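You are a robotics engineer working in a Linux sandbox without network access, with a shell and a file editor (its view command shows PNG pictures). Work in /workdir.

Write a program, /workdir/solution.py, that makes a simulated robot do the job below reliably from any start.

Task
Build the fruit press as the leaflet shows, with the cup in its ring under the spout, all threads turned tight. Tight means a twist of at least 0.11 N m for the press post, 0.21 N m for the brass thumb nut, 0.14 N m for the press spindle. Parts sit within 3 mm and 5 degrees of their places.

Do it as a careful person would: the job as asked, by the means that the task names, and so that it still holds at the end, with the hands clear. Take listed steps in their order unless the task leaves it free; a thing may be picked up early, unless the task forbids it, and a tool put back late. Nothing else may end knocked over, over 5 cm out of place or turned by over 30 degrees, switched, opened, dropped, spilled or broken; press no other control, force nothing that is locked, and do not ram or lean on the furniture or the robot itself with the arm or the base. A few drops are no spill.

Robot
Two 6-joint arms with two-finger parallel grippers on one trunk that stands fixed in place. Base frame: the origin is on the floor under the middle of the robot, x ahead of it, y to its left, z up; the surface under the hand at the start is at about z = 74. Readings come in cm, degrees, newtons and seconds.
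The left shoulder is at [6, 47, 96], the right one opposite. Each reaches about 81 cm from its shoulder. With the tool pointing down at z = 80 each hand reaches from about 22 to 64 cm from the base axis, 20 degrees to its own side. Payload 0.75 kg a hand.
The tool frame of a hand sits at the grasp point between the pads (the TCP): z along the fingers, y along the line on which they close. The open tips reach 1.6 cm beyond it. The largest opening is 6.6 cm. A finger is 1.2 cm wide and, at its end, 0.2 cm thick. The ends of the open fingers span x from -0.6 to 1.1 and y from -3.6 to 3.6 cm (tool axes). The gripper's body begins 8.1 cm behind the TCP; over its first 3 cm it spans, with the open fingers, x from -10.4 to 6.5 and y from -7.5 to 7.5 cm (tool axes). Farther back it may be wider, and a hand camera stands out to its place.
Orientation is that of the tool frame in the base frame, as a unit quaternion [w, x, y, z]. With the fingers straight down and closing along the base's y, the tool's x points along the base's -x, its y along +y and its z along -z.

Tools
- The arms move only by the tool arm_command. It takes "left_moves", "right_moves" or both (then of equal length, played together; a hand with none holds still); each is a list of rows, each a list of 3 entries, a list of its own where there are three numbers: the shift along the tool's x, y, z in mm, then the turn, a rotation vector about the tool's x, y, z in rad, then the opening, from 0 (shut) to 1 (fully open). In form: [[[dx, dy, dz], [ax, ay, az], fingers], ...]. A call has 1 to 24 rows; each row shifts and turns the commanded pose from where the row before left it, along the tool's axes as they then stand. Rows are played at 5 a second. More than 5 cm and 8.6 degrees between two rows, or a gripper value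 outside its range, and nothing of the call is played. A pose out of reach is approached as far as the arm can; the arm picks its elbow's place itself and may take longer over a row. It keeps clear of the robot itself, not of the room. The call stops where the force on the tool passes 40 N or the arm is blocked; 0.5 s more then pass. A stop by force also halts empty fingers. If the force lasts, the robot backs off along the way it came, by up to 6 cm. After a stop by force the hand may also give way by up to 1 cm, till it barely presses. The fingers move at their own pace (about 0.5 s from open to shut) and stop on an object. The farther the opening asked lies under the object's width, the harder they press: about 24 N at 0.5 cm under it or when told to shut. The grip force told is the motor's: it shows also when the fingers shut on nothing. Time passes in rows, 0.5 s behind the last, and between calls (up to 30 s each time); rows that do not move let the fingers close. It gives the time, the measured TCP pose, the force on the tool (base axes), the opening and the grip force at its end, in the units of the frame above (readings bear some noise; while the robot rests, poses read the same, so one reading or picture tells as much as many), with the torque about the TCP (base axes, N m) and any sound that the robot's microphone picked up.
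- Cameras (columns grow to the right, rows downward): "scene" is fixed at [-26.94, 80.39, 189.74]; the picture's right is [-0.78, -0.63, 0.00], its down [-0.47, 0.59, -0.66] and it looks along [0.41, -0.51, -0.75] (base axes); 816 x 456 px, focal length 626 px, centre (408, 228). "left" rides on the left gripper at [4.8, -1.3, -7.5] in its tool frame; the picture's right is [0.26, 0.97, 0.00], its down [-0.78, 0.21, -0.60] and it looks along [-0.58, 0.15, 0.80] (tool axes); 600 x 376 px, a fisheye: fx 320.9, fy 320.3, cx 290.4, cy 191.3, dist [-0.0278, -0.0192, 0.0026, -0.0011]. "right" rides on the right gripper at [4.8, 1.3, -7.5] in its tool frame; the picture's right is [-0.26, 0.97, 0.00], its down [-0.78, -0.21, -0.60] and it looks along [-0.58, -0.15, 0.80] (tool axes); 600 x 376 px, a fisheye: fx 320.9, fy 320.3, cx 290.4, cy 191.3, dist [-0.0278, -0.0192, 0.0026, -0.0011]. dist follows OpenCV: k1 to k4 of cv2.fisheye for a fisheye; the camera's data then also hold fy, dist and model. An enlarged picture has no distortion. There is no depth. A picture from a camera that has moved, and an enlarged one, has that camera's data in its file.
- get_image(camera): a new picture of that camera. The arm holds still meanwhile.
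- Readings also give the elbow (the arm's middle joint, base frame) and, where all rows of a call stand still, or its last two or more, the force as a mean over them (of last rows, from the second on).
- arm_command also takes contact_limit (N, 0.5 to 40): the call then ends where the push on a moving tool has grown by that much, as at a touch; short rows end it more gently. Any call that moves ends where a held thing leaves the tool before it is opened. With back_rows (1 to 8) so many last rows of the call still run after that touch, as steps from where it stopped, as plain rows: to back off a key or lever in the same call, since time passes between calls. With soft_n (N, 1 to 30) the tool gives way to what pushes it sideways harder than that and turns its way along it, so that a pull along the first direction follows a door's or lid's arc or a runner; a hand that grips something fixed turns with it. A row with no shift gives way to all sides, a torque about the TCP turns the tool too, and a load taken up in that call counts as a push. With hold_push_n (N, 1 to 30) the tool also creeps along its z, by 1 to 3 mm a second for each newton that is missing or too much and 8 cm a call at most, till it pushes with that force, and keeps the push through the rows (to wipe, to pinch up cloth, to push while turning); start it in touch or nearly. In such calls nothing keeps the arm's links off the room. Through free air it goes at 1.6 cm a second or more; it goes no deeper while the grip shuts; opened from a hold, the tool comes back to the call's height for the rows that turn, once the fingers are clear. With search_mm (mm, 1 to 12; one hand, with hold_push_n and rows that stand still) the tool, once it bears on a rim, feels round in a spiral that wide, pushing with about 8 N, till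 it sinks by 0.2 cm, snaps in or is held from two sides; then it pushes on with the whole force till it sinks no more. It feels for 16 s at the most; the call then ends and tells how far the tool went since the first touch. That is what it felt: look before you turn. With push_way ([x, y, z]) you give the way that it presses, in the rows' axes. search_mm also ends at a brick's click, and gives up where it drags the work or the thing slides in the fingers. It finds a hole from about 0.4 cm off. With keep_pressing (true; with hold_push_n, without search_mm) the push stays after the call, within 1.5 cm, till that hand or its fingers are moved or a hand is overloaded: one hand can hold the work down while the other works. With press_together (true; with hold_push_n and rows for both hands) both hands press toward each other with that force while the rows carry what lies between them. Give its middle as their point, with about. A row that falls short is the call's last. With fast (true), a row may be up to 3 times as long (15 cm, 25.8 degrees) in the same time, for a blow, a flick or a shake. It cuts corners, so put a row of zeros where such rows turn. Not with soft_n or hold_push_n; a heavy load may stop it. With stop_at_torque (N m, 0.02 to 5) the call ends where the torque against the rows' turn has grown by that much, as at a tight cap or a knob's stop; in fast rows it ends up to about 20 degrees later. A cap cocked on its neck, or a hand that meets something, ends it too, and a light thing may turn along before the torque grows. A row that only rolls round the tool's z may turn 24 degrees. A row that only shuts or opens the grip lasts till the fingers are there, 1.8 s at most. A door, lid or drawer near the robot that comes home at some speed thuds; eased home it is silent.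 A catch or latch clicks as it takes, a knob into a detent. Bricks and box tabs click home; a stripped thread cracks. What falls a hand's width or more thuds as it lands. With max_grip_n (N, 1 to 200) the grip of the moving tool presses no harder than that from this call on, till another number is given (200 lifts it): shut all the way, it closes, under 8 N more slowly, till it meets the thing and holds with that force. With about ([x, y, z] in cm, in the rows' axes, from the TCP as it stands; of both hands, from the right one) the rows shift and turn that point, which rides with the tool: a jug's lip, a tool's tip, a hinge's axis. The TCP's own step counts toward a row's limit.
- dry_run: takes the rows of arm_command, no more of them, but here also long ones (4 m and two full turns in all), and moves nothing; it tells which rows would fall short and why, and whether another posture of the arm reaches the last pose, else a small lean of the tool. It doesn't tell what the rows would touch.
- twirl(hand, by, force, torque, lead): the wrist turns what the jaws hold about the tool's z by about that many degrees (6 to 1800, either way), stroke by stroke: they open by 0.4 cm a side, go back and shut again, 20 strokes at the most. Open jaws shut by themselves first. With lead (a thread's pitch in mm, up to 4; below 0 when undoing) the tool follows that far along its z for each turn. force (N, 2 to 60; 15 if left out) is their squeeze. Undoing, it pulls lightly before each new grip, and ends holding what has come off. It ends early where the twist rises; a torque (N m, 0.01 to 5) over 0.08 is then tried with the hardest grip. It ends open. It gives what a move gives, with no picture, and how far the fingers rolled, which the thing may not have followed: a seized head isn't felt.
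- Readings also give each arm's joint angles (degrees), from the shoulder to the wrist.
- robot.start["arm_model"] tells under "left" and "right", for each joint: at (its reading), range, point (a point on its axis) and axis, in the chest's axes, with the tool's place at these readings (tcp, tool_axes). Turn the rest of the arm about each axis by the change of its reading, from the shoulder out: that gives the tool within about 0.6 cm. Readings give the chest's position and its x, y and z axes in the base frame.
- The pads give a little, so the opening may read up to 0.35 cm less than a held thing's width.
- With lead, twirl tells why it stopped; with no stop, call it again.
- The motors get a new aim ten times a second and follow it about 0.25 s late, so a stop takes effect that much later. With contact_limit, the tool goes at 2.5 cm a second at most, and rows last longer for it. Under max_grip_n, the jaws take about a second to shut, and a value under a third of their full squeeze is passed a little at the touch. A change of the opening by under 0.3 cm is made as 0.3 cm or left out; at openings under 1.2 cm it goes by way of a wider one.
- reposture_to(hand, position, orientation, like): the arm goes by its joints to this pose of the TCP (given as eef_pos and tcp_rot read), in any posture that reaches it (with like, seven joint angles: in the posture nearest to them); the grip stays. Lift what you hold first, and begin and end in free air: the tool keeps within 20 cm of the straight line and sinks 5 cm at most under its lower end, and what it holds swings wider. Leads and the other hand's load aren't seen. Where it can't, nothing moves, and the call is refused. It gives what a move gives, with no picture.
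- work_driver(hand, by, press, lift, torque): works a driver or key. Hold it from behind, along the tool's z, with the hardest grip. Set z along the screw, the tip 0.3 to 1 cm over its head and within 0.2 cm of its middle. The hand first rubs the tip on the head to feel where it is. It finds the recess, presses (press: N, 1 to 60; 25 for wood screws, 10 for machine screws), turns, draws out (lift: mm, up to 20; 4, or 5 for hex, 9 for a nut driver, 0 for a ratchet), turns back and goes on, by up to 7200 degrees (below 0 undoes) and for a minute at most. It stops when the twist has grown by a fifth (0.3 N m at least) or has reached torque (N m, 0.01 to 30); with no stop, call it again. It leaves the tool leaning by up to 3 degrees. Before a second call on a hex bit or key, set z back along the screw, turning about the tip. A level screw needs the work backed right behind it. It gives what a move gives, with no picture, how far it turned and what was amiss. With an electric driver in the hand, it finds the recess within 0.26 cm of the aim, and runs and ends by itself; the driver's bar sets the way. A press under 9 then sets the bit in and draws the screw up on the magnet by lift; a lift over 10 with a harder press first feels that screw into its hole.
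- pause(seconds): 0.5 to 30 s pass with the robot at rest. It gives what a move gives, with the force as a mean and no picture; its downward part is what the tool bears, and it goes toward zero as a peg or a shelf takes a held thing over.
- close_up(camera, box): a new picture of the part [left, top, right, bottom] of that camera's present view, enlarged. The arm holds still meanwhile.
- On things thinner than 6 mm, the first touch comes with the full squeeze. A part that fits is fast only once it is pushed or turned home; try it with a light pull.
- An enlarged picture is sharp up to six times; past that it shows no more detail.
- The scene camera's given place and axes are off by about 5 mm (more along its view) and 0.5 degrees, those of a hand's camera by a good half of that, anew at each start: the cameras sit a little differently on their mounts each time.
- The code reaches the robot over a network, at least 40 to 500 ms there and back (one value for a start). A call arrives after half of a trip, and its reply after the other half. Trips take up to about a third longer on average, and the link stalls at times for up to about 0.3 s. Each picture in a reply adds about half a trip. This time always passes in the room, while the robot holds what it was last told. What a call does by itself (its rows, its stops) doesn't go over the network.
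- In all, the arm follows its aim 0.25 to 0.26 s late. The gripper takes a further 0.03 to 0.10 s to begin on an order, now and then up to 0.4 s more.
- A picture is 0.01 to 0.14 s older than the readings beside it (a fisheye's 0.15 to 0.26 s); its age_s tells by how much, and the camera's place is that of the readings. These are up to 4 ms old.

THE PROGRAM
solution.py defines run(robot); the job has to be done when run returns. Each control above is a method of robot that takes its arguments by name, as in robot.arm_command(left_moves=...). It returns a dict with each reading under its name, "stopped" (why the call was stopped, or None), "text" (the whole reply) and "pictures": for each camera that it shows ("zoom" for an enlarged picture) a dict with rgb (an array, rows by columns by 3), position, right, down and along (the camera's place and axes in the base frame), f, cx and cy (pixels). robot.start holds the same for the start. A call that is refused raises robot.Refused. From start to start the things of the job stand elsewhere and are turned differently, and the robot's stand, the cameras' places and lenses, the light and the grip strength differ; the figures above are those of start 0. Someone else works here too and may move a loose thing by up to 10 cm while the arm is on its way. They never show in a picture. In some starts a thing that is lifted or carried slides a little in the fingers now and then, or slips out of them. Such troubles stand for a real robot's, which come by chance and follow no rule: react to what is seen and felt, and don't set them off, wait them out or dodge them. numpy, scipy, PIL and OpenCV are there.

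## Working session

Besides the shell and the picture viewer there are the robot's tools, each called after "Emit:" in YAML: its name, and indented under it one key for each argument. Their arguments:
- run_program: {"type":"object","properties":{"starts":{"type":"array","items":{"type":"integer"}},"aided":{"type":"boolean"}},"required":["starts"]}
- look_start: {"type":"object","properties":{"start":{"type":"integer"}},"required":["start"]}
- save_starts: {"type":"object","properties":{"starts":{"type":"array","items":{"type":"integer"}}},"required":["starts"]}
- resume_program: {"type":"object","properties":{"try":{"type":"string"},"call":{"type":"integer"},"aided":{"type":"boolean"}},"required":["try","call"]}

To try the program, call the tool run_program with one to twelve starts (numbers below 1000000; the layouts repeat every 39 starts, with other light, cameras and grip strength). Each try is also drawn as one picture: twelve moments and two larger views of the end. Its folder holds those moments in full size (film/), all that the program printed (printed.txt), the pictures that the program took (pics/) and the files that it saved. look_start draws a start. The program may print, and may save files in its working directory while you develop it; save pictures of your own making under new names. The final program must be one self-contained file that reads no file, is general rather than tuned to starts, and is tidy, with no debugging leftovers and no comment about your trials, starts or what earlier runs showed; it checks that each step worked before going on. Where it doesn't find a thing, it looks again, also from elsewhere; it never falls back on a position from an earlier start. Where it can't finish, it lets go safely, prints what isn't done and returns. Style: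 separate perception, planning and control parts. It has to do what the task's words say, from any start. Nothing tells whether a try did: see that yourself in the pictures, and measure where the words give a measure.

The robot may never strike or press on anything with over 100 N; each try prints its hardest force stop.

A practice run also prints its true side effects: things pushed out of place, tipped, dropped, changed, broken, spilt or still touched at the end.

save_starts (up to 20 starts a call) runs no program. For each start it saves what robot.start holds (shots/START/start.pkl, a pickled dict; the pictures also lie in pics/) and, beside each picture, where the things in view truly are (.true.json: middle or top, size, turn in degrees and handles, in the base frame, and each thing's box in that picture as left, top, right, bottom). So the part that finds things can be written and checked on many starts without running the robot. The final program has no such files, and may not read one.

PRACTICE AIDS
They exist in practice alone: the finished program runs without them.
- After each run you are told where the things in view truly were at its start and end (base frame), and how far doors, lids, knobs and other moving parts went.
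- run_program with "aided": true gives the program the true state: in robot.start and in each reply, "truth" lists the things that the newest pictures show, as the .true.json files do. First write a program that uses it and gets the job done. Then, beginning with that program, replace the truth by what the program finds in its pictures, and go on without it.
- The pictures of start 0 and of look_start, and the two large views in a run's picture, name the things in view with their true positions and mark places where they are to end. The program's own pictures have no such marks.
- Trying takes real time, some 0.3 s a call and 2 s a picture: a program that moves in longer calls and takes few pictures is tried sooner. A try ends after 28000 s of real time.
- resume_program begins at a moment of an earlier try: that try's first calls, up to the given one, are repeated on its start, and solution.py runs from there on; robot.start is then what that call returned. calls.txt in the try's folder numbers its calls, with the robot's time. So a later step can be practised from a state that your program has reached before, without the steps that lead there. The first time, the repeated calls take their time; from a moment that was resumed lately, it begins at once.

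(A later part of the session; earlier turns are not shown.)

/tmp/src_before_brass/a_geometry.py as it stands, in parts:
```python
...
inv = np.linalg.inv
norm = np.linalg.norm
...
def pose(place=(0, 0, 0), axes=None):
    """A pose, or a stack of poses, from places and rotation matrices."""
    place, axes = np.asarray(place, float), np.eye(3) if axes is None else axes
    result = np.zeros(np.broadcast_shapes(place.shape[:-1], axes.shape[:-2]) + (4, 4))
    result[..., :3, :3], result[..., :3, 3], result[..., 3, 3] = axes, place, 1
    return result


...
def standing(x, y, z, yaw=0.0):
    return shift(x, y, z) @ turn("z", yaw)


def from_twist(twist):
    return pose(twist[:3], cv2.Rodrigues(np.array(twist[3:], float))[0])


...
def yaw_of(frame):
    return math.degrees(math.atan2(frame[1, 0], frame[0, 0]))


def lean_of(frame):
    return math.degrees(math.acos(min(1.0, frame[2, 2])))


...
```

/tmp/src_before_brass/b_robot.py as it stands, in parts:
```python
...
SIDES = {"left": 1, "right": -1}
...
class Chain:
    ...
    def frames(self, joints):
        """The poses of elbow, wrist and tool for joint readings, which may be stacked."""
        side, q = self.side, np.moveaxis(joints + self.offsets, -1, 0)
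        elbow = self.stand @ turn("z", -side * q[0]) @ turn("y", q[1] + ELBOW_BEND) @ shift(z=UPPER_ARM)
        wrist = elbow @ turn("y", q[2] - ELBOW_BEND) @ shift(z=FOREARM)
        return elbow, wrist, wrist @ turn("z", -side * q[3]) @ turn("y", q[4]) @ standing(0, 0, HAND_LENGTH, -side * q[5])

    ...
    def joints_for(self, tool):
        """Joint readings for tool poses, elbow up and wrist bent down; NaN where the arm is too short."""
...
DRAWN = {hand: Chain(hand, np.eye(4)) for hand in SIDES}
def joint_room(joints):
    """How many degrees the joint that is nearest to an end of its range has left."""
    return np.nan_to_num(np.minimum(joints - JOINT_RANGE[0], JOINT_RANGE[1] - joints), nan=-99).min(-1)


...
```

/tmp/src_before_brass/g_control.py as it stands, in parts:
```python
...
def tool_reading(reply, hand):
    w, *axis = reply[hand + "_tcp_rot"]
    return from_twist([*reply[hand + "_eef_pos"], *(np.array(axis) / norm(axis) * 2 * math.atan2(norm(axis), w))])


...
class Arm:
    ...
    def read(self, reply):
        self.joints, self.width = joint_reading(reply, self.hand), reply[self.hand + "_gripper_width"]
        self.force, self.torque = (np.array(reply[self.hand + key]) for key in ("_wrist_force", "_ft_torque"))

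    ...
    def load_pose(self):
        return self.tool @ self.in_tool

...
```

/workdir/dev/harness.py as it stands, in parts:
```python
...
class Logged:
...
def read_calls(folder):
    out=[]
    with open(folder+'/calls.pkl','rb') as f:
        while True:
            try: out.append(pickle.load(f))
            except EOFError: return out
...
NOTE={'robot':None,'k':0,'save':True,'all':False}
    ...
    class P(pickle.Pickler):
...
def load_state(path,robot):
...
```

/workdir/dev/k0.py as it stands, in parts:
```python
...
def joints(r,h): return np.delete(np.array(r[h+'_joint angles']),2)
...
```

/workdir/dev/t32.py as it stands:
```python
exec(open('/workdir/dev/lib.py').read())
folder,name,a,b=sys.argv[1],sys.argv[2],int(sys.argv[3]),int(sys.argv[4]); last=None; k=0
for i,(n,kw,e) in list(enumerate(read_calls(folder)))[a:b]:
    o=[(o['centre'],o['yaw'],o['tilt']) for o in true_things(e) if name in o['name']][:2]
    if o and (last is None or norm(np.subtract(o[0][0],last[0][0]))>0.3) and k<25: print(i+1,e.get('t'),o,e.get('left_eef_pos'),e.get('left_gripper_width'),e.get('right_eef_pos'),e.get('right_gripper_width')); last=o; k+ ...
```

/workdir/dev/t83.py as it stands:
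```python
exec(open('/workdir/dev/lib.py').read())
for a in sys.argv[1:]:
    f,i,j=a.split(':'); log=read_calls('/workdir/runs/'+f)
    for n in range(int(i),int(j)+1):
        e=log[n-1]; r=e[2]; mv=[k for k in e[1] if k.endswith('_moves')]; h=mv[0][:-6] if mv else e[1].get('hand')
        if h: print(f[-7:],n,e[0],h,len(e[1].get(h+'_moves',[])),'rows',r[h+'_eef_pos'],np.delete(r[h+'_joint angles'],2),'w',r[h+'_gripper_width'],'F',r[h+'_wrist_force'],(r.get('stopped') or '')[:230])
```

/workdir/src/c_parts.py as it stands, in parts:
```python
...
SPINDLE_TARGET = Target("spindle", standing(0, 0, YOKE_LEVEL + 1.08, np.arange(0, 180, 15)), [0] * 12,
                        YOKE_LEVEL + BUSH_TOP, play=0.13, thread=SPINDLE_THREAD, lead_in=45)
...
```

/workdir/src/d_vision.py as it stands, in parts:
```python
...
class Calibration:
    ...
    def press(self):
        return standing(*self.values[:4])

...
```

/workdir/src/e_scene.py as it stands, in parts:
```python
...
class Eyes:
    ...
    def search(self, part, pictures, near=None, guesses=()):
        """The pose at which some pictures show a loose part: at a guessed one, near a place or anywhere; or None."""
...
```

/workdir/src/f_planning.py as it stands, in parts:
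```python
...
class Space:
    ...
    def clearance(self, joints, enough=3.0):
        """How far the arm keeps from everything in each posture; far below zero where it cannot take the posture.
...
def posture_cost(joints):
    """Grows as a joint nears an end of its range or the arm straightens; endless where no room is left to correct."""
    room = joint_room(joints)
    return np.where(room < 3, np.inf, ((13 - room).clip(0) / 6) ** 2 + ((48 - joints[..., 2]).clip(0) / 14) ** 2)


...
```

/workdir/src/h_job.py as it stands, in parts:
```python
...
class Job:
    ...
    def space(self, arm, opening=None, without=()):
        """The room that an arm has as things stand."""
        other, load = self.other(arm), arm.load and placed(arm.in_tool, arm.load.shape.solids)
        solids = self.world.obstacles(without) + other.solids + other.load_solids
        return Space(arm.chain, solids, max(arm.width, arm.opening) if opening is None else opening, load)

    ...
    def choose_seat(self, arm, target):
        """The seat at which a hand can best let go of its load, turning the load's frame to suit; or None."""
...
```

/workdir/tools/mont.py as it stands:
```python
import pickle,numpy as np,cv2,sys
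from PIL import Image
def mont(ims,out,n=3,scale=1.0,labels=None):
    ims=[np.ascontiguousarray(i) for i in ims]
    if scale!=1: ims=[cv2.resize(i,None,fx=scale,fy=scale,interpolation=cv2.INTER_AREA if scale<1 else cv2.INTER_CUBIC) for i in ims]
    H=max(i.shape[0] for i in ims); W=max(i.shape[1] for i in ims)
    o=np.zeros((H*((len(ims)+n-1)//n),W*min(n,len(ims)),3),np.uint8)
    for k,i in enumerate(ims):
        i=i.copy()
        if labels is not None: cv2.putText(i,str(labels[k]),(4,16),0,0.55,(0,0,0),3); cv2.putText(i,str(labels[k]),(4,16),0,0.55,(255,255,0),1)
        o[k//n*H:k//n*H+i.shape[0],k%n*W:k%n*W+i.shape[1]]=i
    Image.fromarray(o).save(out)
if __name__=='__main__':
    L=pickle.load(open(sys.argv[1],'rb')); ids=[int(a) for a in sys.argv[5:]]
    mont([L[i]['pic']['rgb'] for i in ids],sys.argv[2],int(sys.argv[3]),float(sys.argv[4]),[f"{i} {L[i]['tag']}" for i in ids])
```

```bash
cd /workdir && export OMP_NUM_THREADS=1 OPENBLAS_NUM_THREADS=1 && cat > dev/t99.py <<'E'
exec(open('/workdir/dev/lib.py').read())
NOTE['save']=False
F='/workdir/runs/042_start150'
C=read_calls(F)
for n in (579,584):
    name,kw,e=C[n-1]; print(e['text'][:420]); 
    prev=C[n-2][2]; tool=tool_reading(prev,'left')
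    for k,r in enumerate(kw['left_moves'][:12]):
        tool=tool@from_twist(np.r_[np.array(r[0])/10,r[1]]); print(k+1,tool[:3,3],DRAWN['left'].joints_for(tool))
job=load_state(F+'/state/579_stuckyoke.pkl',None); W=job.world; arm=job.arms['left']
for p in W.loose: print(p.name,None if p.pose is None else (p.pose[:3,3],yaw_of(p.pose),lean_of(p.pose)))
print(arm.load_pose[:3,3],yaw_of(arm.load_pose),lean_of(arm.load_pose),job.space(arm).clearance(arm.joints[None]))
E
python dev/t99.py; python dev/t32.py runs/042_start150 'press yoke' 570 592 | head -20; ls runs/042_start150/show | awk '$0>"0568" && $0<"0594"'
```

```text
t: 1369.7
left_eef_pos: [37.59, -9.33, 77.39]
left_tcp_rot: [0.18, 0.675, 0.675, -0.235]
left_wrist_force: [-1.0, 1.6, 0.5]
left_ft_torque: [-0.06, -0.04, 0.03]
left_gripper_width: 2.97
left_gripper_force: 33.0
left_joint angles: [53.7, 58.8, 0.0, 56.0, 34.1, 44.3, -56.7]
left_elbow: [23.0, 23.8, 106.51]
right_eef_pos: [30.04, -40.83, 118.01]
right_tcp_rot: [0.087, -0.121, 0.989, 0.011]
right_wrist_force: [-1.5, -0.1
1 [ 35.49 -13.39  79.05] [ 58.17  58.39  55.52  34.9   36.44 -56.82]
2 [ 36.19 -12.94  80.3 ] [ 57.31  57.04  55.7   34.64  37.86 -56.73]
3 [ 37.2  -12.2   82.14] [ 56.01  55.06  55.92  34.25  40.01 -56.88]
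4 [ 38.25 -11.28  84.18] [ 54.57  52.83  56.21  33.85  42.38 -56.77]
5 [ 39.26 -10.27  86.2 ] [ 53.13  50.6   56.51  33.48  44.76 -56.58]
6 [40.18 -9.18 88.21] [ 51.7   48.38  56.78  33.08  47.15 -56.47]
7 [41.03 -8.   90.19] [ 50.27  46.14  57.08  32.71  49.52 -56.28]
8 [41.81 -6.75 92.15] [ 48.84  43.91  57.36  32.34  51.92 -56.2 ]
9 [42.5  -5.42 94.08] [ 47.42  41.66  57.68  31.98  54.3  -56.03]
10 [43.52 -3.6  95.31] [ 45.39  39.63  58.9   32.19  56.06 -57.11]
11 [44.54 -1.62 96.33] [ 43.17  37.64  60.39  32.6   57.64 -58.69]
12 [45.45  0.42 97.35] [ 40.93  35.6   61.95  33.03  59.22 -60.32]
t: 1386.8
left_eef_pos: [39.13, -7.75, 79.1]
left_tcp_rot: [0.151, 0.667, 0.687, -0.245]
left_wrist_force: [0.8, -0.5, -3.3]
left_ft_torque: [0.05, -0.04, 0.09]
left_gripper_width: 2.97
left_gripper_force: 32.8
left_joint angles: [51.1, 58.2, 0.0, 53.3, 33.5, 51.3, -54.6]
left_elbow: [24.01, 24.68, 106.79]
right_eef_pos: [30.11, -40.94, 118.05]
right_tcp_rot: [0.084, -0.124, 0.989, 0.012]
right_wrist_force: [-0.8, -0
1 [38.22 -9.8  79.9 ] [ 53.3   56.96  55.21  34.78  45.35 -56.16]
2 [ 39.04 -10.2   82.3 ] [ 52.84  55.68  53.53  34.54  46.51 -55.87]
3 [39.62 -9.86 84.4 ] [ 52.13  53.77  53.29  34.17  48.25 -55.41]
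4 [40.2  -9.4  86.75] [ 51.35  51.62  53.04  33.76  50.2  -54.9 ]
5 [40.71 -8.85 89.08] [ 50.56  49.46  52.83  33.37  52.12 -54.42]
6 [41.18 -8.23 91.39] [ 49.78  47.32  52.58  32.96  54.07 -53.91]
7 [41.59 -7.51 93.69] [ 48.99  45.15  52.37  32.56  56.02 -53.43]
8 [41.94 -6.72 95.96] [ 48.2   43.01  52.08  32.15  58.   -52.93]
9 [42.21 -5.85 98.21] [ 47.42  40.83  51.87  31.74  59.95 -52.43]
10 [ 42.43  -4.9  100.43] [ 46.63  38.67  51.61  31.32  61.95 -51.93]
11 [ 42.56  -4.   102.4 ] [ 45.93  36.71  51.41  30.95  63.73 -51.49]
12 [ 42.61  -3.36 103.69] [ 45.45  35.39  51.27  30.7   64.92 -51.18]
stave rack (array([52.52, 42.41, 73.97]), 88.12293953780525, 0.03304434501408674)
post rack (array([ 42.76, -17.97,  73.95]), 93.95367348950514, 0.1350098047167086)
hoop (array([50.59, 14.76, 88.1 ]), -0.7143999259230543, 0.18736394700346581)
ram (array([50.66, 14.77, 79.66]), -0.24189926309026583, 0.08418214106768418)
yoke None
cup (array([72.29, 27.23, 74.03]), 3.57457799797056e-05, 0.1007265007453502)
leaflet (array([ 78.69, -13.28,  74.  ]), -3.8437279297833236, 0.06766660225410578)
spindle (array([42.56,  2.74, 75.14]), -54.70662644315829, 93.17006233703292)
[ 37.06 -12.3   75.48] 86.71859528266003 6.865780806152201 [-0.09]
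571 1347.2 [([35.2, -16.7, 75.0], -93.0, 0)] [35.38, -12.95, 77.18] 4.1 [52.84, -11.78, 94.83] 2.4
574 1352.4 [([35.1, -16.6, 77.2], -93.0, 1)] [35.04, -13.78, 77.9] 2.97 [52.84, -11.78, 94.83] 2.4
577 1366.3 [([35.1, -16.6, 77.7], -93.0, 1)] [35.0, -13.87, 78.4] 2.97 [30.07, -40.83, 118.04] 2.4
579 1369.7 [([37.6, -12.0, 76.5], -93.0, 8)] [37.59, -9.33, 77.39] 2.97 [30.04, -40.83, 118.01] 2.4
580 1370.9 [([37.7, -12.3, 76.9], -93.0, 7)] [37.69, -9.58, 77.8] 2.97 [30.04, -40.83, 118.02] 2.4
584 1386.8 [([39.0, -10.4, 78.1], -93.0, 11)] [39.13, -7.75, 79.1] 2.97 [30.11, -40.94, 118.05] 2.4
585 1388.0 [([39.0, -10.6, 78.5], -93.0, 11)] [39.05, -7.93, 79.41] 2.97 [30.11, -40.94, 118.06] 2.4
587 1400.0 [([39.2, -10.8, 78.8], -93.0, 11)] [39.25, -8.07, 79.69] 2.97 [30.16, -41.2, 117.95] 2.4
589 1404.8 [([43.1, -3.8, 102.0], -92.0, 3)] [43.04, -1.08, 102.67] 2.97 [30.13, -41.21, 117.93] 2.4
590 1408.4 [([51.2, 14.8, 96.8], -90.0, 1)] [51.07, 17.58, 97.5] 2.97 [30.12, -41.22, 117.93] 2.4
0570_locate_yoke.jpg
0591_anchor_left.jpg
0592_anchor_right.jpg
0592_measure_yoke_left.jpg
0592_measure_yoke_right.jpg
```

```bash
cd /workdir && export OMP_NUM_THREADS=1 OPENBLAS_NUM_THREADS=1 && cat > dev/t100.py <<'E'
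exec(open('/workdir/dev/lib.py').read())
rows=[]
for F in sorted(glob.glob('/workdir/runs/04[012]_start*')):
    try: C=read_calls(F)
    except Exception as e: continue
    last=None
    for n,(name,kw,e) in enumerate(C):
        if 'left_joint angles' not in e: continue
        if last is not None and name=='arm_command':
            for h in SIDES:
                if h+'_moves' in kw:
                    a,b=(np.delete(x[h+'_joint angles'],2) for x in (last,e))
                    blocked=bool(e.get('stopped')) and 'blocked' in str(e.get('stopped'))
                    if b[1]<a[1]-6 or blocked:
                        el,wr,t=DRAWN[h].frames(a[None]); sh=np.array([6,47*SIDES[h]])
                        r=[norm(f[0,:2,3]-sh) for f in (el,wr,t)]
                        rows.append((r[0]+r[1]+0.5*r[2],r,F[-12:],n+1,h,blocked,a,last[h+'_gripper_force']>15,last[h+'_gripper_width']))
        last=e
rows.sort(key=lambda r:-r[0])
for i,r in enumerate(rows):
    if i<14 or r[5]: print(i,'%.1f'%r[0],np.array(r[1]),*r[2:])
print(len(rows))
E
python dev/t100.py
```

```text
0 125.8 [29.82 59.75 72.45] /041_start12 944 left False [ 15.5  65.8  28.2  -1.6  46.5 120. ] False 0.59
1 125.6 [28.62 58.58 76.82] /041_start21 694 right False [ 54.5  58.   35.1  12.   21.1 -17.2] False 3.55
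2 125.0 [29.23 59.2  73.18] 042_start141 460 right False [ 70.6  61.5  31.  -55.9  48.2 -58. ] False 2.2
3 124.9 [28.43 58.3  76.41] s/041_start8 636 right False [ 51.6  57.   38.2  22.2  20.4 -19.2] False 3.59
4 124.4 [28.56 58.13 75.32] /040_start31 943 right False [ 41.1  57.7  42.   85.1  32.7 -96.5] True 1.26
5 124.3 [29.37 59.05 71.76] /041_start12 959 left False [ 16.4  62.4  35.9  -1.9  42.2 151. ] False 0.59
6 124.1 [29.29 58.96 71.67] /041_start12 940 left False [ 16.5  61.9  36.6  -2.3  42.  151.4] False 0.59
7 123.7 [29.16 59.11 70.91] 042_start141 121 right False [ 38.2  61.1  25.5  27.2  58.3 103.5] False 6.6
8 123.5 [29.38 57.64 73.01] /040_start30 649 left False [  57.8   62.5   47.1  -18.4   20.8 -157.2] True 2.85
9 123.2 [28.41 58.4  72.86] 042_start141 403 right False [ 66.7  56.9  34.  -51.8  46.7  86.8] False 2.2
10 122.8 [28.25 58.24 72.68] 042_start141 368 right False [ 66.8  56.1  35.  -52.2  46.7  87.1] False 2.2
11 122.5 [29.65 59.56 66.68] 042_start150 191 right False [23.1 64.4 29.9 64.3 74.1 59.8] False 6.59
12 122.5 [29.57 59.56 66.82] 042_start152 461 right False [  88.2   63.8   27.5  -61.9   74.7 -126.5] False 2.21
13 122.4 [29.4  56.36 73.26] 042_start143 618 left False [ 60.5  62.6  53.4 -67.3  12.5  68.9] True 2.85
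91 118.9 [28.89 56.28 67.45] 042_start150 579 left True [ 58.8  59.5  54.6  34.8  35.9 -56.9] True 2.97
240 117.4 [28.75 56.16 64.99] 042_start150 584 left True [ 53.7  58.7  55.3  34.5  44.4 -56.5] True 2.97
2777 98.4 [22.6  46.99 57.66] /040_start27 867 right True [  35.2   36.3   89.3  101.1   70.  -138.3] True 1.54
4120
```

```bash
cd /workdir && export OMP_NUM_THREADS=1 OPENBLAS_NUM_THREADS=1 && grep -E "^\[(59[0-9]|60[0-9]|61[0-9]|62[0-9])\]" runs/042_start152/notes.txt | grep -v anchor | cut -c1-170 | head -24; python dev/t83.py 042_start152:602:610 | cut -c11-160; echo; grep -E "placed (hoop|ram)" runs/042_start*/notes.txt | sed -E 's/runs.042_start//; s/.notes.txt//; s/off=.* at=/at=/' | cut -c1-100;  python dev/t32.py runs/042_start152 'basket hoop' 300 1200 | tail -5 | cut -c1-80
```

```text
[590] side view merit=25.95 stay=True sight=[-18.17  -7.34  13.85] across=0.76
[592] measure post 2 left support=0.81 seen=159 err=[-0.01  0.01 -0.01 -0.   -0.    0.  ]
[592] measure post 2 right support=0.81 seen=159 err=[-0.01  0.01 -0.01 -0.   -0.    0.  ]
[592] placed post 2 off=[-0.01  0.01 -0.01 -0.   -0.    0.  ] at=[ -0.01 -10.79   6.97] yaw=0.00
[592] DONE rightpost 
[592] pick yoke right cost=7.10 gap=0.55 width=3.00 at=[0. 0. 1.] tilt=7.18
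[595] locate yoke support=0.73 colour=0.94 seen=184 err=[ 0.07  0.    0.03 -0.43  0.3   0.12]
[597] approach 0 off=0.30 miss=[ 0.02 -0.18  0.24] force=[ 0.1 -0.3  1.9]
[598] approach 1 off=0.05 miss=[-0.05  0.01  0.  ] force=[1.2 0.9 1.5]
[599] closed yoke width=3.08 wanted=3.00 error=[ 0.01 -0.04  0.    0.18  0.28 -0.37] grip=33.20
[600] lifted rise=[-0.11 -0.11  2.8 ] force=[ 0.  -1.1 -6.7]
[600] seat yoke cost=inf seat=0
[600] hand over yoke cost=2.41 at=[-2.59  0.    0.95]
[603] measure yoke right support=0.88 seen=107 err=[-0.03  0.01 -0.2   0.63  0.13 -0.24]
[607] measure yoke left support=0.94 seen=65 err=[-0.04  0.1   0.13  0.48  0.35  0.34]
[607] trouble the way is out of the left arm's reach 
[607] seat yoke cost=inf seat=0
[607] hand over yoke cost=2.41 at=[-2.59  0.    0.95]
[612] measure yoke right support=0.88 seen=107 err=[ 0.02 -0.   -0.03 -0.07 -0.13  0.04]
[615] measure yoke left support=0.81 seen=187 err=[-0.05  0.05  0.14  0.77  0.38 -0.11]
[617] approach 0 off=0.12 miss=[ 0.01 -0.06 -0.1 ] force=[ 0.2 -1.6  1. ]
[618] closed yoke width=2.96 wanted=3.00 error=[-0.09  0.06  0.06 -0.1   0.09 -0.  ] grip=32.90
[623] seat yoke cost=0.60 seat=0
[623] side view merit=18.57 stay=False sight=[ -9.52 -12.97  18.01] across=0.39
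2 arm_command right 19 rows [28.83, -8.47, 106.47] [61.2 13.4 71.9 -4.  88.6 94.8] w 2.96 F [-2.0, -4.1, -5.3] 
4 arm_command right 17 rows [30.26, -40.93, 118.17] [ 14.1 -22.9  89.6  -0.2 102.8  -0.1] w 2.96 F [2.7, 1.1, -1.2] 
5 reposture_to right 0 rows [30.28, -40.93, 118.17] [ 14.1 -22.9  89.7  -0.2 102.7  -0.1] w 2.96 F [2.3, -1.3, -2.5] 
6 arm_command left 11 rows [24.17, -2.58, 106.66] [  86.    13.7   88.7  -59.9   57.9 -102.9] w 4.11 F [0.3, -5.0, 0.0] 
8 arm_command left 19 rows [38.01, 22.49, 112.06] [ 52.2  -3.5  89.4 -31.7  79.2 -54.5] w 4.11 F [1.3, -2.0, -0.2] 
9 arm_command left 19 rows [29.81, 41.06, 118.1] [ 14.  -23.5  90.1   0.  103.3   0.1] w 4.11 F [2.3, -0.1, 2.6] 
0 reposture_to left 0 rows [29.79, 41.09, 118.12] [ 13.9 -23.5  90.1   0.2 103.3   0.2] w 4.11 F [0.4, -0.3, -0.8] 

123:[319] placed hoop at=[-0.14 -0.04 14.1 ] yaw=0.46
123:[343] placed ram at=[ 0.08 -0.09  5.68] yaw=0.00
127:[335] placed hoop at=[ 0.03  0.03 14.11] yaw=0.06
127:[358] placed ram at=[0.08 0.16 5.67] yaw=0.00
132:[318] placed hoop at=[ 0.1  -0.07 14.11] yaw=-1.44
132:[343] placed ram at=[ 0.12 -0.18  5.56] yaw=0.00
134:[337] placed hoop at=[-0.03 -0.04 14.13] yaw=0.71
134:[359] placed ram at=[ 0.17 -0.07  5.7 ] yaw=0.00
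136:[411] placed hoop at=[-0.09 -0.18 14.09] yaw=0.24
136:[436] placed ram at=[ 0.06 -0.08  5.66] yaw=-0.00
139:[468] placed hoop at=[-0.08  0.08 14.1 ] yaw=0.87
139:[490] placed ram at=[0.06 0.09 5.68] yaw=0.00
141:[319] placed hoop at=[ 0.01 -0.1  14.11] yaw=-0.19
141:[341] placed ram at=[ 0.12 -0.    5.67] yaw=0.00
143:[300] placed hoop at=[ 0.09  0.13 14.12] yaw=0.99
143:[325] placed ram at=[ 0.05 -0.11  5.67] yaw=-0.00
146:[311] placed hoop at=[-0.06 -0.08 14.11] yaw=-0.45
146:[335] placed ram at=[ 0.12 -0.01  5.55] yaw=0.00
150:[322] placed hoop at=[-0.09  0.15 14.1 ] yaw=-0.47
150:[344] placed ram at=[-0.02  0.16  5.66] yaw=-0.00
152:[326] placed hoop at=[ 0.25  0.   14.12] yaw=-0.58
152:[350] placed ram at=[-0.    0.06  5.68] yaw=0.00
153:[318] placed hoop at=[-0.12 -0.04 14.1 ] yaw=-0.21
153:[350] placed ram at=[-0.07  0.04  5.67] yaw=-0.00
313 611.9 [([49.9, -2.8, 95.1], 44.0, 18)] [47.35, 22.55, 102.95] 1.58 [45.21, -
314 616.0 [([40.9, 9.9, 91.8], 0.0, 1)] [47.37, 22.55, 102.94] 1.58 [34.07, 9.86
317 619.1 [([41.0, 10.1, 90.6], 0.0, 0)] [47.38, 22.55, 102.94] 1.58 [34.12, 10.
320 624.1 [([41.2, 9.9, 89.3], 0.0, 0)] [47.39, 22.55, 102.93] 1.58 [34.32, 9.88
322 626.2 [([41.3, 10.0, 88.9], 0.0, 0)] [47.4, 22.55, 102.92] 1.58 [34.41, 10.0
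```

```bash
cd /workdir && export OMP_NUM_THREADS=1 OPENBLAS_NUM_THREADS=1 && awk '/DONE rightnut/{f=1} f' runs/042_start127/notes.txt | grep -v -E "anchor|approach|side view|\] push |lean force" | awk '!s[substr($0,1,22)]++' | cut -c1-165 | head -64
```

```text
[946] DONE rightnut 
[950] measure spindle left support=0.56 seen=213 err=[-0.04  0.08  0.03  0.97  0.55 -0.3 ]
[950] pick spindle right cost=10.81 gap=0.55 width=1.00 at=[ 2.93 -0.16  8.16] tilt=40.33
[956] locate spindle support=0.61 colour=1 seen=100 err=[ 0.14  0.01  0.05 -0.1  -0.68 -0.15]
[959] closed spindle width=0.92 wanted=1.00 error=[ 0.1   0.12  0.02 -0.29  0.03  0.35] grip=32.60
[960] lifted rise=[-0.01  0.05  2.71] force=[ 6.6  5.2 -5.2]
[960] seat spindle cost=inf seat=0
[960] set down spindle at=[-10.46 -16.46   0.65]
[970] measure spindle right support=0.62 seen=226 err=[ 0.06  0.04 -0.03  0.3   1.13 11.35]
[970] pick spindle left cost=2.53 gap=0.55 width=1.40 at=[0.   0.14 5.45] tilt=18.66
[976] locate spindle support=0.60 colour=1 seen=93 err=[ 0.03 -0.1   0.04 -0.24 -0.08  0.08]
[979] closed spindle width=1.26 wanted=1.40 error=[ 0.07  0.16 -0.08  0.07  0.22  0.06] grip=32.80
[980] lifted rise=[ 0.12 -0.16  2.75] force=[ 1.4 -4.4 -5.2]
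[980] seat spindle cost=0.79 seat=5
[986] measure spindle left support=0.66 seen=156 err=[-0.05  0.04 -0.02 -0.14  0.3   0.16]
[986] seat spindle cost=0.79 seat=5
[990] measure spindle left support=0.56 seen=153 err=[ 0.07 -0.   -0.04 -0.03 -0.78 -0.27]
[990] seat spindle cost=0.79 seat=4
[994] measure spindle left support=0.55 seen=162 err=[-0.02 -0.01 -0.01  0.07  0.81  0.23]
[994] seat spindle cost=0.79 seat=5
[998] measure spindle left support=0.69 seen=157 err=[ 0.   -0.03  0.01  0.19 -0.12  0.14]
[998] seat spindle cost=0.80 seat=5
[998] set down spindle at=[ -9.   -16.     0.65]
[1013] measure spindle right support=0.60 seen=229 err=[ 0.13  0.02 -0.02  0.07  1.3  -8.76]
[1013] pick spindle left cost=2.23 gap=0.55 width=1.40 at=[-0.04  0.14  5.45] tilt=14.42
[1018] locate spindle support=0.63 colour=1 seen=93 err=[-0.04  0.07  0.04  0.36  0.16 -0.01]
[1021] closed spindle width=1.26 wanted=1.40 error=[0.04 0.07 0.03 0.01 0.03 0.15] grip=32.60
[1022] lifted rise=[ 0.11 -0.11  2.75] force=[ 1.6 -2.3 -4.3]
[1022] seat spindle cost=0.79 seat=4
[1028] measure spindle left support=0.67 seen=162 err=[ 0.01 -0.08 -0.03  0.23 -0.34  2.44]
[1028] seat spindle cost=0.79 seat=4
[1031] measure spindle left support=0.64 seen=164 err=[ 0.02  0.01  0.04 -0.04 -0.03  0.14]
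[1031] trouble the spindle does not go in 
[1031] seat spindle cost=0.79 seat=4
[1034] measure spindle left support=0.67 seen=164 err=[ 0.   -0.02 -0.04  0.15  0.3  -0.03]
[1034] seat spindle cost=0.80 seat=4
[1037] measure spindle left support=0.67 seen=163 err=[ 0.04  0.03 -0.02 -0.24  0.11 -0.06]
[1037] seat spindle cost=0.79 seat=4
[1041] measure spindle left support=0.61 seen=159 err=[-0.07 -0.05 -0.01 -0.11  0.1  -0.13]
[1041] seat spindle cost=0.79 seat=4
[1045] measure spindle left support=0.63 seen=170 err=[ 0.05  0.02 -0.    0.12  0.02 -0.  ]
[1045] seat spindle cost=0.79 seat=4
[1045] set down spindle at=[ -9.   -16.     0.65]
[1060] measure spindle right support=0.54 seen=220 err=[-0.13 -0.35  0.02 -1.3  -1.02  9.48]
[1060] pick spindle left cost=2.57 gap=0.55 width=1.40 at=[0.04 0.14 5.43] tilt=5.82
[1066] locate spindle support=0.56 colour=1 seen=106 err=[-0.06  0.15 -0.06  1.2  -0.2   0.1 ]
[1070] closed spindle width=1.26 wanted=1.40 error=[-0.04 -0.02  0.03  0.02  0.03  0.48] grip=33.20
[1071] lifted rise=[0.   0.04 2.64] force=[ 0.8 -1.2 -4.6]
[1071] seat spindle cost=0.99 seat=9
[1077] measure spindle left support=0.64 seen=160 err=[-0.01  0.24  0.02  0.12  0.65  0.82]
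[1080] pushed goal=0.17 lag=0.21 at=[-0.04 -0.    0.24 -0.2   0.23 -0.04] force=[-1.   1.1 -0.5]
[1081] pushed goal=-0.25 lag=0.21 at=[-0.04 -0.09  0.06 -0.11  0.54  0.14] force=[-2.   1.6  2.4]
[1083] led in at=[ -0.01  -0.11  -0.01  -0.51   0.63 -44.33] force=[ 1.5 -2.5 -3.9] torque=[0.   0.15 0.08]
[1089] measure spindle left support=0.71 seen=180 err=[ 0.1  -0.04 -0.08  0.18  0.14  2.19]
[1089] placed spindle off=[ 0.1  -0.04 -0.08  0.18  0.14  2.19] at=[ 0.04  0.1  19.18] yaw=92.58
[1089] crank Crank(merit=np.float64(-18.5), hand='left', bearing=-38.30987520476895, tilt=5, swing=0, first=246.69012479523104, span=215) 
[1106] measure spindle left support=0.65 seen=178 err=[ 0.   -0.02  0.09  0.08 -0.19 -1.15]
[1106] placed spindle off=[ 0.   -0.02  0.09  0.08 -0.19 -1.15] at=[ 0.04  0.08 19.12] yaw=2.49
[1123] measure spindle left support=0.61 seen=176 err=[ 0.   -0.    0.    0.09  0.    1.34]
[1123] placed spindle off=[ 0.   -0.    0.    0.09  0.    1.34] at=[ 0.04  0.08 18.82] yaw=-175.18
[1140] measure spindle left support=0.59 seen=174 err=[-0.   -0.01  0.    0.04 -0.03  1.7 ]
[1140] placed spindle off=[-0.   -0.01  0.    0.04 -0.03  1.7 ] at=[ 0.04  0.07 18.52] yaw=5.96
[1157] measure spindle left support=0.62 seen=171 err=[-0.    0.01  0.01 -0.14  0.07  1.48]
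[1157] placed spindle off=[-0.    0.01  0.01 -0.14  0.07  1.48] at=[ 0.04  0.06 18.23] yaw=-174.36
```

```bash
cd /workdir && export OMP_NUM_THREADS=1 OPENBLAS_NUM_THREADS=1 && sed -n '/^def grip_costs/,/^def meeting/p' src/f_planning.py; grep -n "def joint_room" -A6 src/b_robot.py; grep -n "RANGE\|LIMITS" src/b_robot.py | head -3
```

```text
def grip_costs(chain, solids, grips, frames, away, gaps):
    """The cost of each grip on a part in each of some poses: the hand, with some gaps at its pads, comes and goes
    along its fingers, the part along a shift that leads away."""
    tools = frames @ np.array([grip.tool for grip in grips])[:, None]
    widths, costs = (np.array([grip[k] for grip in grips])[:, None] for k in (1, 2))
    postures = [chain.joints_for(tools @ shift(z=-back)) for back in (0, 2, 5)]
    ends = [postures[0], postures[2], chain.joints_for(pose(away) @ tools)]
    costs = costs + np.max([posture_cost(joints) for joints in ends], 0) + 1.2 * (1 + tools[..., 2, 2])
    costs[np.ptp(ends, axis=0).max(-1) > 60] = np.inf
    for width in np.unique(widths):
        space, clear = Space(chain, solids, [opening_for(width, gap) for gap in gaps]), np.full(costs.shape, 0.6)
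        for joints in postures:
            chosen = np.isfinite(costs) & (widths == width) & (clear > -0.1)
            clear[chosen] = np.minimum(clear[chosen], space.clearance(joints[chosen], 0.6))
        costs += np.where(clear > -0.1, ((0.6 - clear) / 0.4) ** 2 + 100 * (0.05 - clear).clip(0), np.inf)
    return costs


def other_hand(hand):
    return "left" if hand == "right" else "right"


def putting_costs(chain, solids, shape, grips, target):
    """The cost of each grip for each seat of a target and each way round that the part fits there."""
    turns = turn("z", -np.unique(np.linspace(0, target.lead_in, 4)))
    return np.stack([cost + np.max([grip_costs(chain, solids, grips, seat @ turned @ shape.symmetries,
                                               target.way_out(seat), (0, RELEASE_GAP)) for turned in turns], 0)
                     for seat, cost in zip(target.seats, target.costs)], 1)


def meeting(giver, taker, held, shape, costs, solids):
65:def joint_room(joints):
66-    """How many degrees the joint that is nearest to an end of its range has left."""
67-    return np.nan_to_num(np.minimum(joints - JOINT_RANGE[0], JOINT_RANGE[1] - joints), nan=-99).min(-1)
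68-
69-
70-def pointing(place, bearing=0.0, tilt=0.0, roll=0.0):
71-    """A tool pose: fingers down, swung out by tilt toward the bearing, then rolled about themselves."""
7:JOINT_RANGE = np.array([[-170, -98, 24, -169, 6, -169], [170, 70, 172, 169, 123, 169]], float)
67:    return np.nan_to_num(np.minimum(joints - JOINT_RANGE[0], JOINT_RANGE[1] - joints), nan=-99).min(-1)
```

```bash
cd /workdir && cat > dev/t101.py <<'E'
import re,glob,sys,numpy as np
np.set_printoptions(precision=2,linewidth=200,suppress=True)
v=lambda s:np.array([float(x) for x in s.split()])
for kind in sys.argv[2:]:
  print(kind)
  for f in sorted(glob.glob(f'/workdir/runs/{sys.argv[1]}_start*/notes.txt')):
    cur=None;P=[];A=None
    for l in open(f):
        if ' seat ' in l: cur=l.split()[2]; P=[]
        if cur!=kind: continue
        m=re.search(r'approach \d off=([0-9.]+) miss=\[([^]]*)\]',l)
        if m: A=v(m[2])
        m=re.search(r'pushed goal=([-0-9.]+) lag=([-0-9.]+) at=\[([^]]*)\] force=\[([^]]*)\]',l)
        if m: P.append((float(m[2]),v(m[3])[:3],v(m[4])))
        m=re.search(r'placed '+kind+r' off=\[([^]]*)\]',l)
        if m and P: o=v(m[1])[:3]; print(f[14:26],'appr',A[:2],'lag',P[0][0],*[p[1] for p in P],'F',P[-1][2],'->',o,'%.2f'%np.hypot(*o[:2])); cur=None
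E
python dev/t101.py 042 hoop ram
```

```text
hoop
042_start123 appr [0.06 0.05] lag 0.0 [-0.06 -0.08 -0.53] F [ 5.7  6.8 -2. ] -> [-0.14 -0.04 -0.03] 0.15
042_start127 appr [-0.07  0.01] lag 0.0 [-0.04 -0.03 -0.39] F [ 1.1 -0.6  1.8] -> [ 0.03  0.03 -0.02] 0.04
042_start132 appr [ 0.04 -0.06] lag 0.0 [ 0.09 -0.08 -0.36] F [ 0.4  0.3 -0.9] -> [ 0.1  -0.07 -0.02] 0.12
042_start134 appr [-0.1  -0.02] lag 0.0 [-0.01 -0.06 -0.38] F [ 5.8 -6.   0.4] -> [-0.03 -0.04  0.  ] 0.05
042_start136 appr [ 0.08 -0.08] lag 0.0 [ 0.03 -0.09 -0.35] F [ 4.9  4.6 -1.4] -> [-0.09 -0.18 -0.04] 0.20
042_start139 appr [-0.07 -0.06] lag 0.0 [-0.06 -0.01 -0.4 ] F [ 0.5  0.9 -0.8] -> [-0.08  0.08 -0.03] 0.11
042_start141 appr [-0.1   0.13] lag 0.0 [-0.   -0.07 -0.41] F [ 0.3 -0.2 -0.2] -> [ 0.01 -0.1  -0.02] 0.10
042_start143 appr [-0.02 -0.  ] lag 0.0 [ 0.1   0.06 -0.25] F [ 1.   0.2 -0.5] -> [ 0.09  0.13 -0.01] 0.16
042_start146 appr [-0.05  0.09] lag 0.0 [-0.03  0.01 -0.68] F [ 6.5  8.2 -2.1] -> [-0.06 -0.08 -0.02] 0.10
042_start150 appr [-0.07  0.03] lag 0.06 [-0.14  0.09 -0.92] F [ 1.6 -1.7 -0.8] -> [-0.09  0.15 -0.03] 0.17
042_start152 appr [ 0.11 -0.03] lag 0.25 [ 0.15 -0.1  -0.62] F [ 0.5  1.7 -0.7] -> [ 0.25  0.   -0.01] 0.25
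042_start153 appr [-0.03 -0.03] lag 0.0 [-0.12  0.01 -0.5 ] F [ 0.5  0.7 -0.9] -> [-0.12 -0.04 -0.03] 0.13
ram
042_start123 appr [ 0.03 -0.1 ] lag 0.15 [-0.02  0.04  0.97] [ 0.16 -0.14  0.03] F [2.  0.  4.1] -> [ 0.08 -0.09 -0.  ] 0.12
042_start127 appr [0.04 0.07] lag 0.0 [0.04 0.06 1.07] [0.07 0.07 0.03] F [-0.6  1.3  8.1] -> [ 0.08  0.16 -0.01] 0.18
042_start132 appr [-0.   -0.09] lag 0.09 [ 0.07 -0.05  1.01] [ 0.09 -0.25  0.09] F [-0.6  0.2  9.2] -> [ 0.12 -0.18 -0.12] 0.22
042_start134 appr [ 0.1  -0.08] lag 0.05 [ 0.07 -0.04  1.12] [ 0.22 -0.25  0.04] F [ 1.6 -0.3  2.8] -> [ 0.17 -0.07  0.02] 0.18
042_start136 appr [-0.09 -0.01] lag 0.4 [ 0.07 -0.1   1.23] [ 0.13 -0.18 -0.01] F [-0.7  2.   2.2] -> [ 0.06 -0.08 -0.02] 0.10
042_start139 appr [ 0.02 -0.11] lag 0.06 [0.13 0.02 1.23] [ 0.24 -0.05  0.09] F [ 1.6 -0.7  2.1] -> [ 0.06  0.09 -0.  ] 0.11
042_start141 appr [ 0.01 -0.11] lag 0.0 [0.09 0.1  0.98] [ 0.05 -0.16  0.08] F [-0.8  1.   5.9] -> [ 0.12 -0.   -0.01] 0.12
042_start143 appr [ 0.04 -0.08] lag 0.27 [ 0.04 -0.16  1.  ] [ 0.2  -0.26  0.  ] F [-3.6  1.9  5.9] -> [ 0.05 -0.11 -0.01] 0.12
042_start146 appr [0.01 0.03] lag 0.03 [0.03 0.03 1.12] [ 0.17 -0.1   0.08] F [0.4 1.1 5.5] -> [ 0.12 -0.01 -0.13] 0.12
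042_start150 appr [-0.07  0.08] lag 0.0 [0.02 0.06 1.17] [0.05 0.09 0.04] F [-1.3  0.3  2.8] -> [-0.02  0.16 -0.02] 0.16
042_start152 appr [0.07 0.03] lag 0.0 [0.   0.06 1.04] [ 0.05 -0.03  0.04] F [-0.8  1.3  5.9] -> [-0.    0.06  0.  ] 0.06
042_start153 appr [-0.01 -0.08] lag 0.19 [-0.14  0.07  0.93] [-0.07  0.    0.02] F [-0.5  1.5  3.3] -> [-0.07  0.04 -0.01] 0.08
```

```bash
cd /workdir && export OMP_NUM_THREADS=1 OPENBLAS_NUM_THREADS=1 && sed -n '/^def posture_cost/,/^def /p' src/f_planning.py; cat > dev/t102.py <<'E'
exec(open('/workdir/dev/lib.py').read())
NOTE['save']=False
job=load_state('/workdir/runs/042_start127/state/1031_stuckspindle.pkl',None); W=job.world; arm=job.holder; T=SPINDLE_TARGET
seat=job.choose_seat(arm,T); print(yaw_of(seat))
lead = seat @ standing(0, 0, -0.3, -np.linspace(0, T.lead_in, 10))
q=arm.chain.joints_for(W.press@lead@inv(arm.in_tool)); print(q,joint_room(q),posture_cost(q))
E
python dev/t102.py
```

```text
def posture_cost(joints):
    """Grows as a joint nears an end of its range or the arm straightens; endless where no room is left to correct."""
    room = joint_room(joints)
    return np.where(room < 3, np.inf, ((13 - room).clip(0) / 6) ** 2 + ((48 - joints[..., 2]).clip(0) / 14) ** 2)


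def opening_for(width, gap):
59.99999999999999
[[  50.56    8.61  121.85 -115.21   34.85  -46.32]
 [  47.91    7.31  123.73 -125.72   30.19  -39.78]
 [  45.02    6.34  125.12 -139.11   26.14  -30.51]
 [  41.94    5.71  126.   -156.     23.18  -17.83]
 [  38.77    5.47  126.36 -175.86   21.88   -2.23]
 [  35.58    5.6   126.17  163.78   22.58   13.86]
 [  32.46    6.11  125.46  145.82   25.08   27.59]
 [  29.51    6.99  124.22  131.38   28.85   37.88]
 [  26.77    8.19  122.49  120.06   33.35   45.17]
 [  24.31    9.69  120.29  111.07   38.24   50.31]] [28.85 24.19 20.14 13.   -6.86  5.22 19.08 22.85 27.35 32.24] [0.   0.   0.   0.    inf 1.68 0.   0.   0.   0.  ]
```

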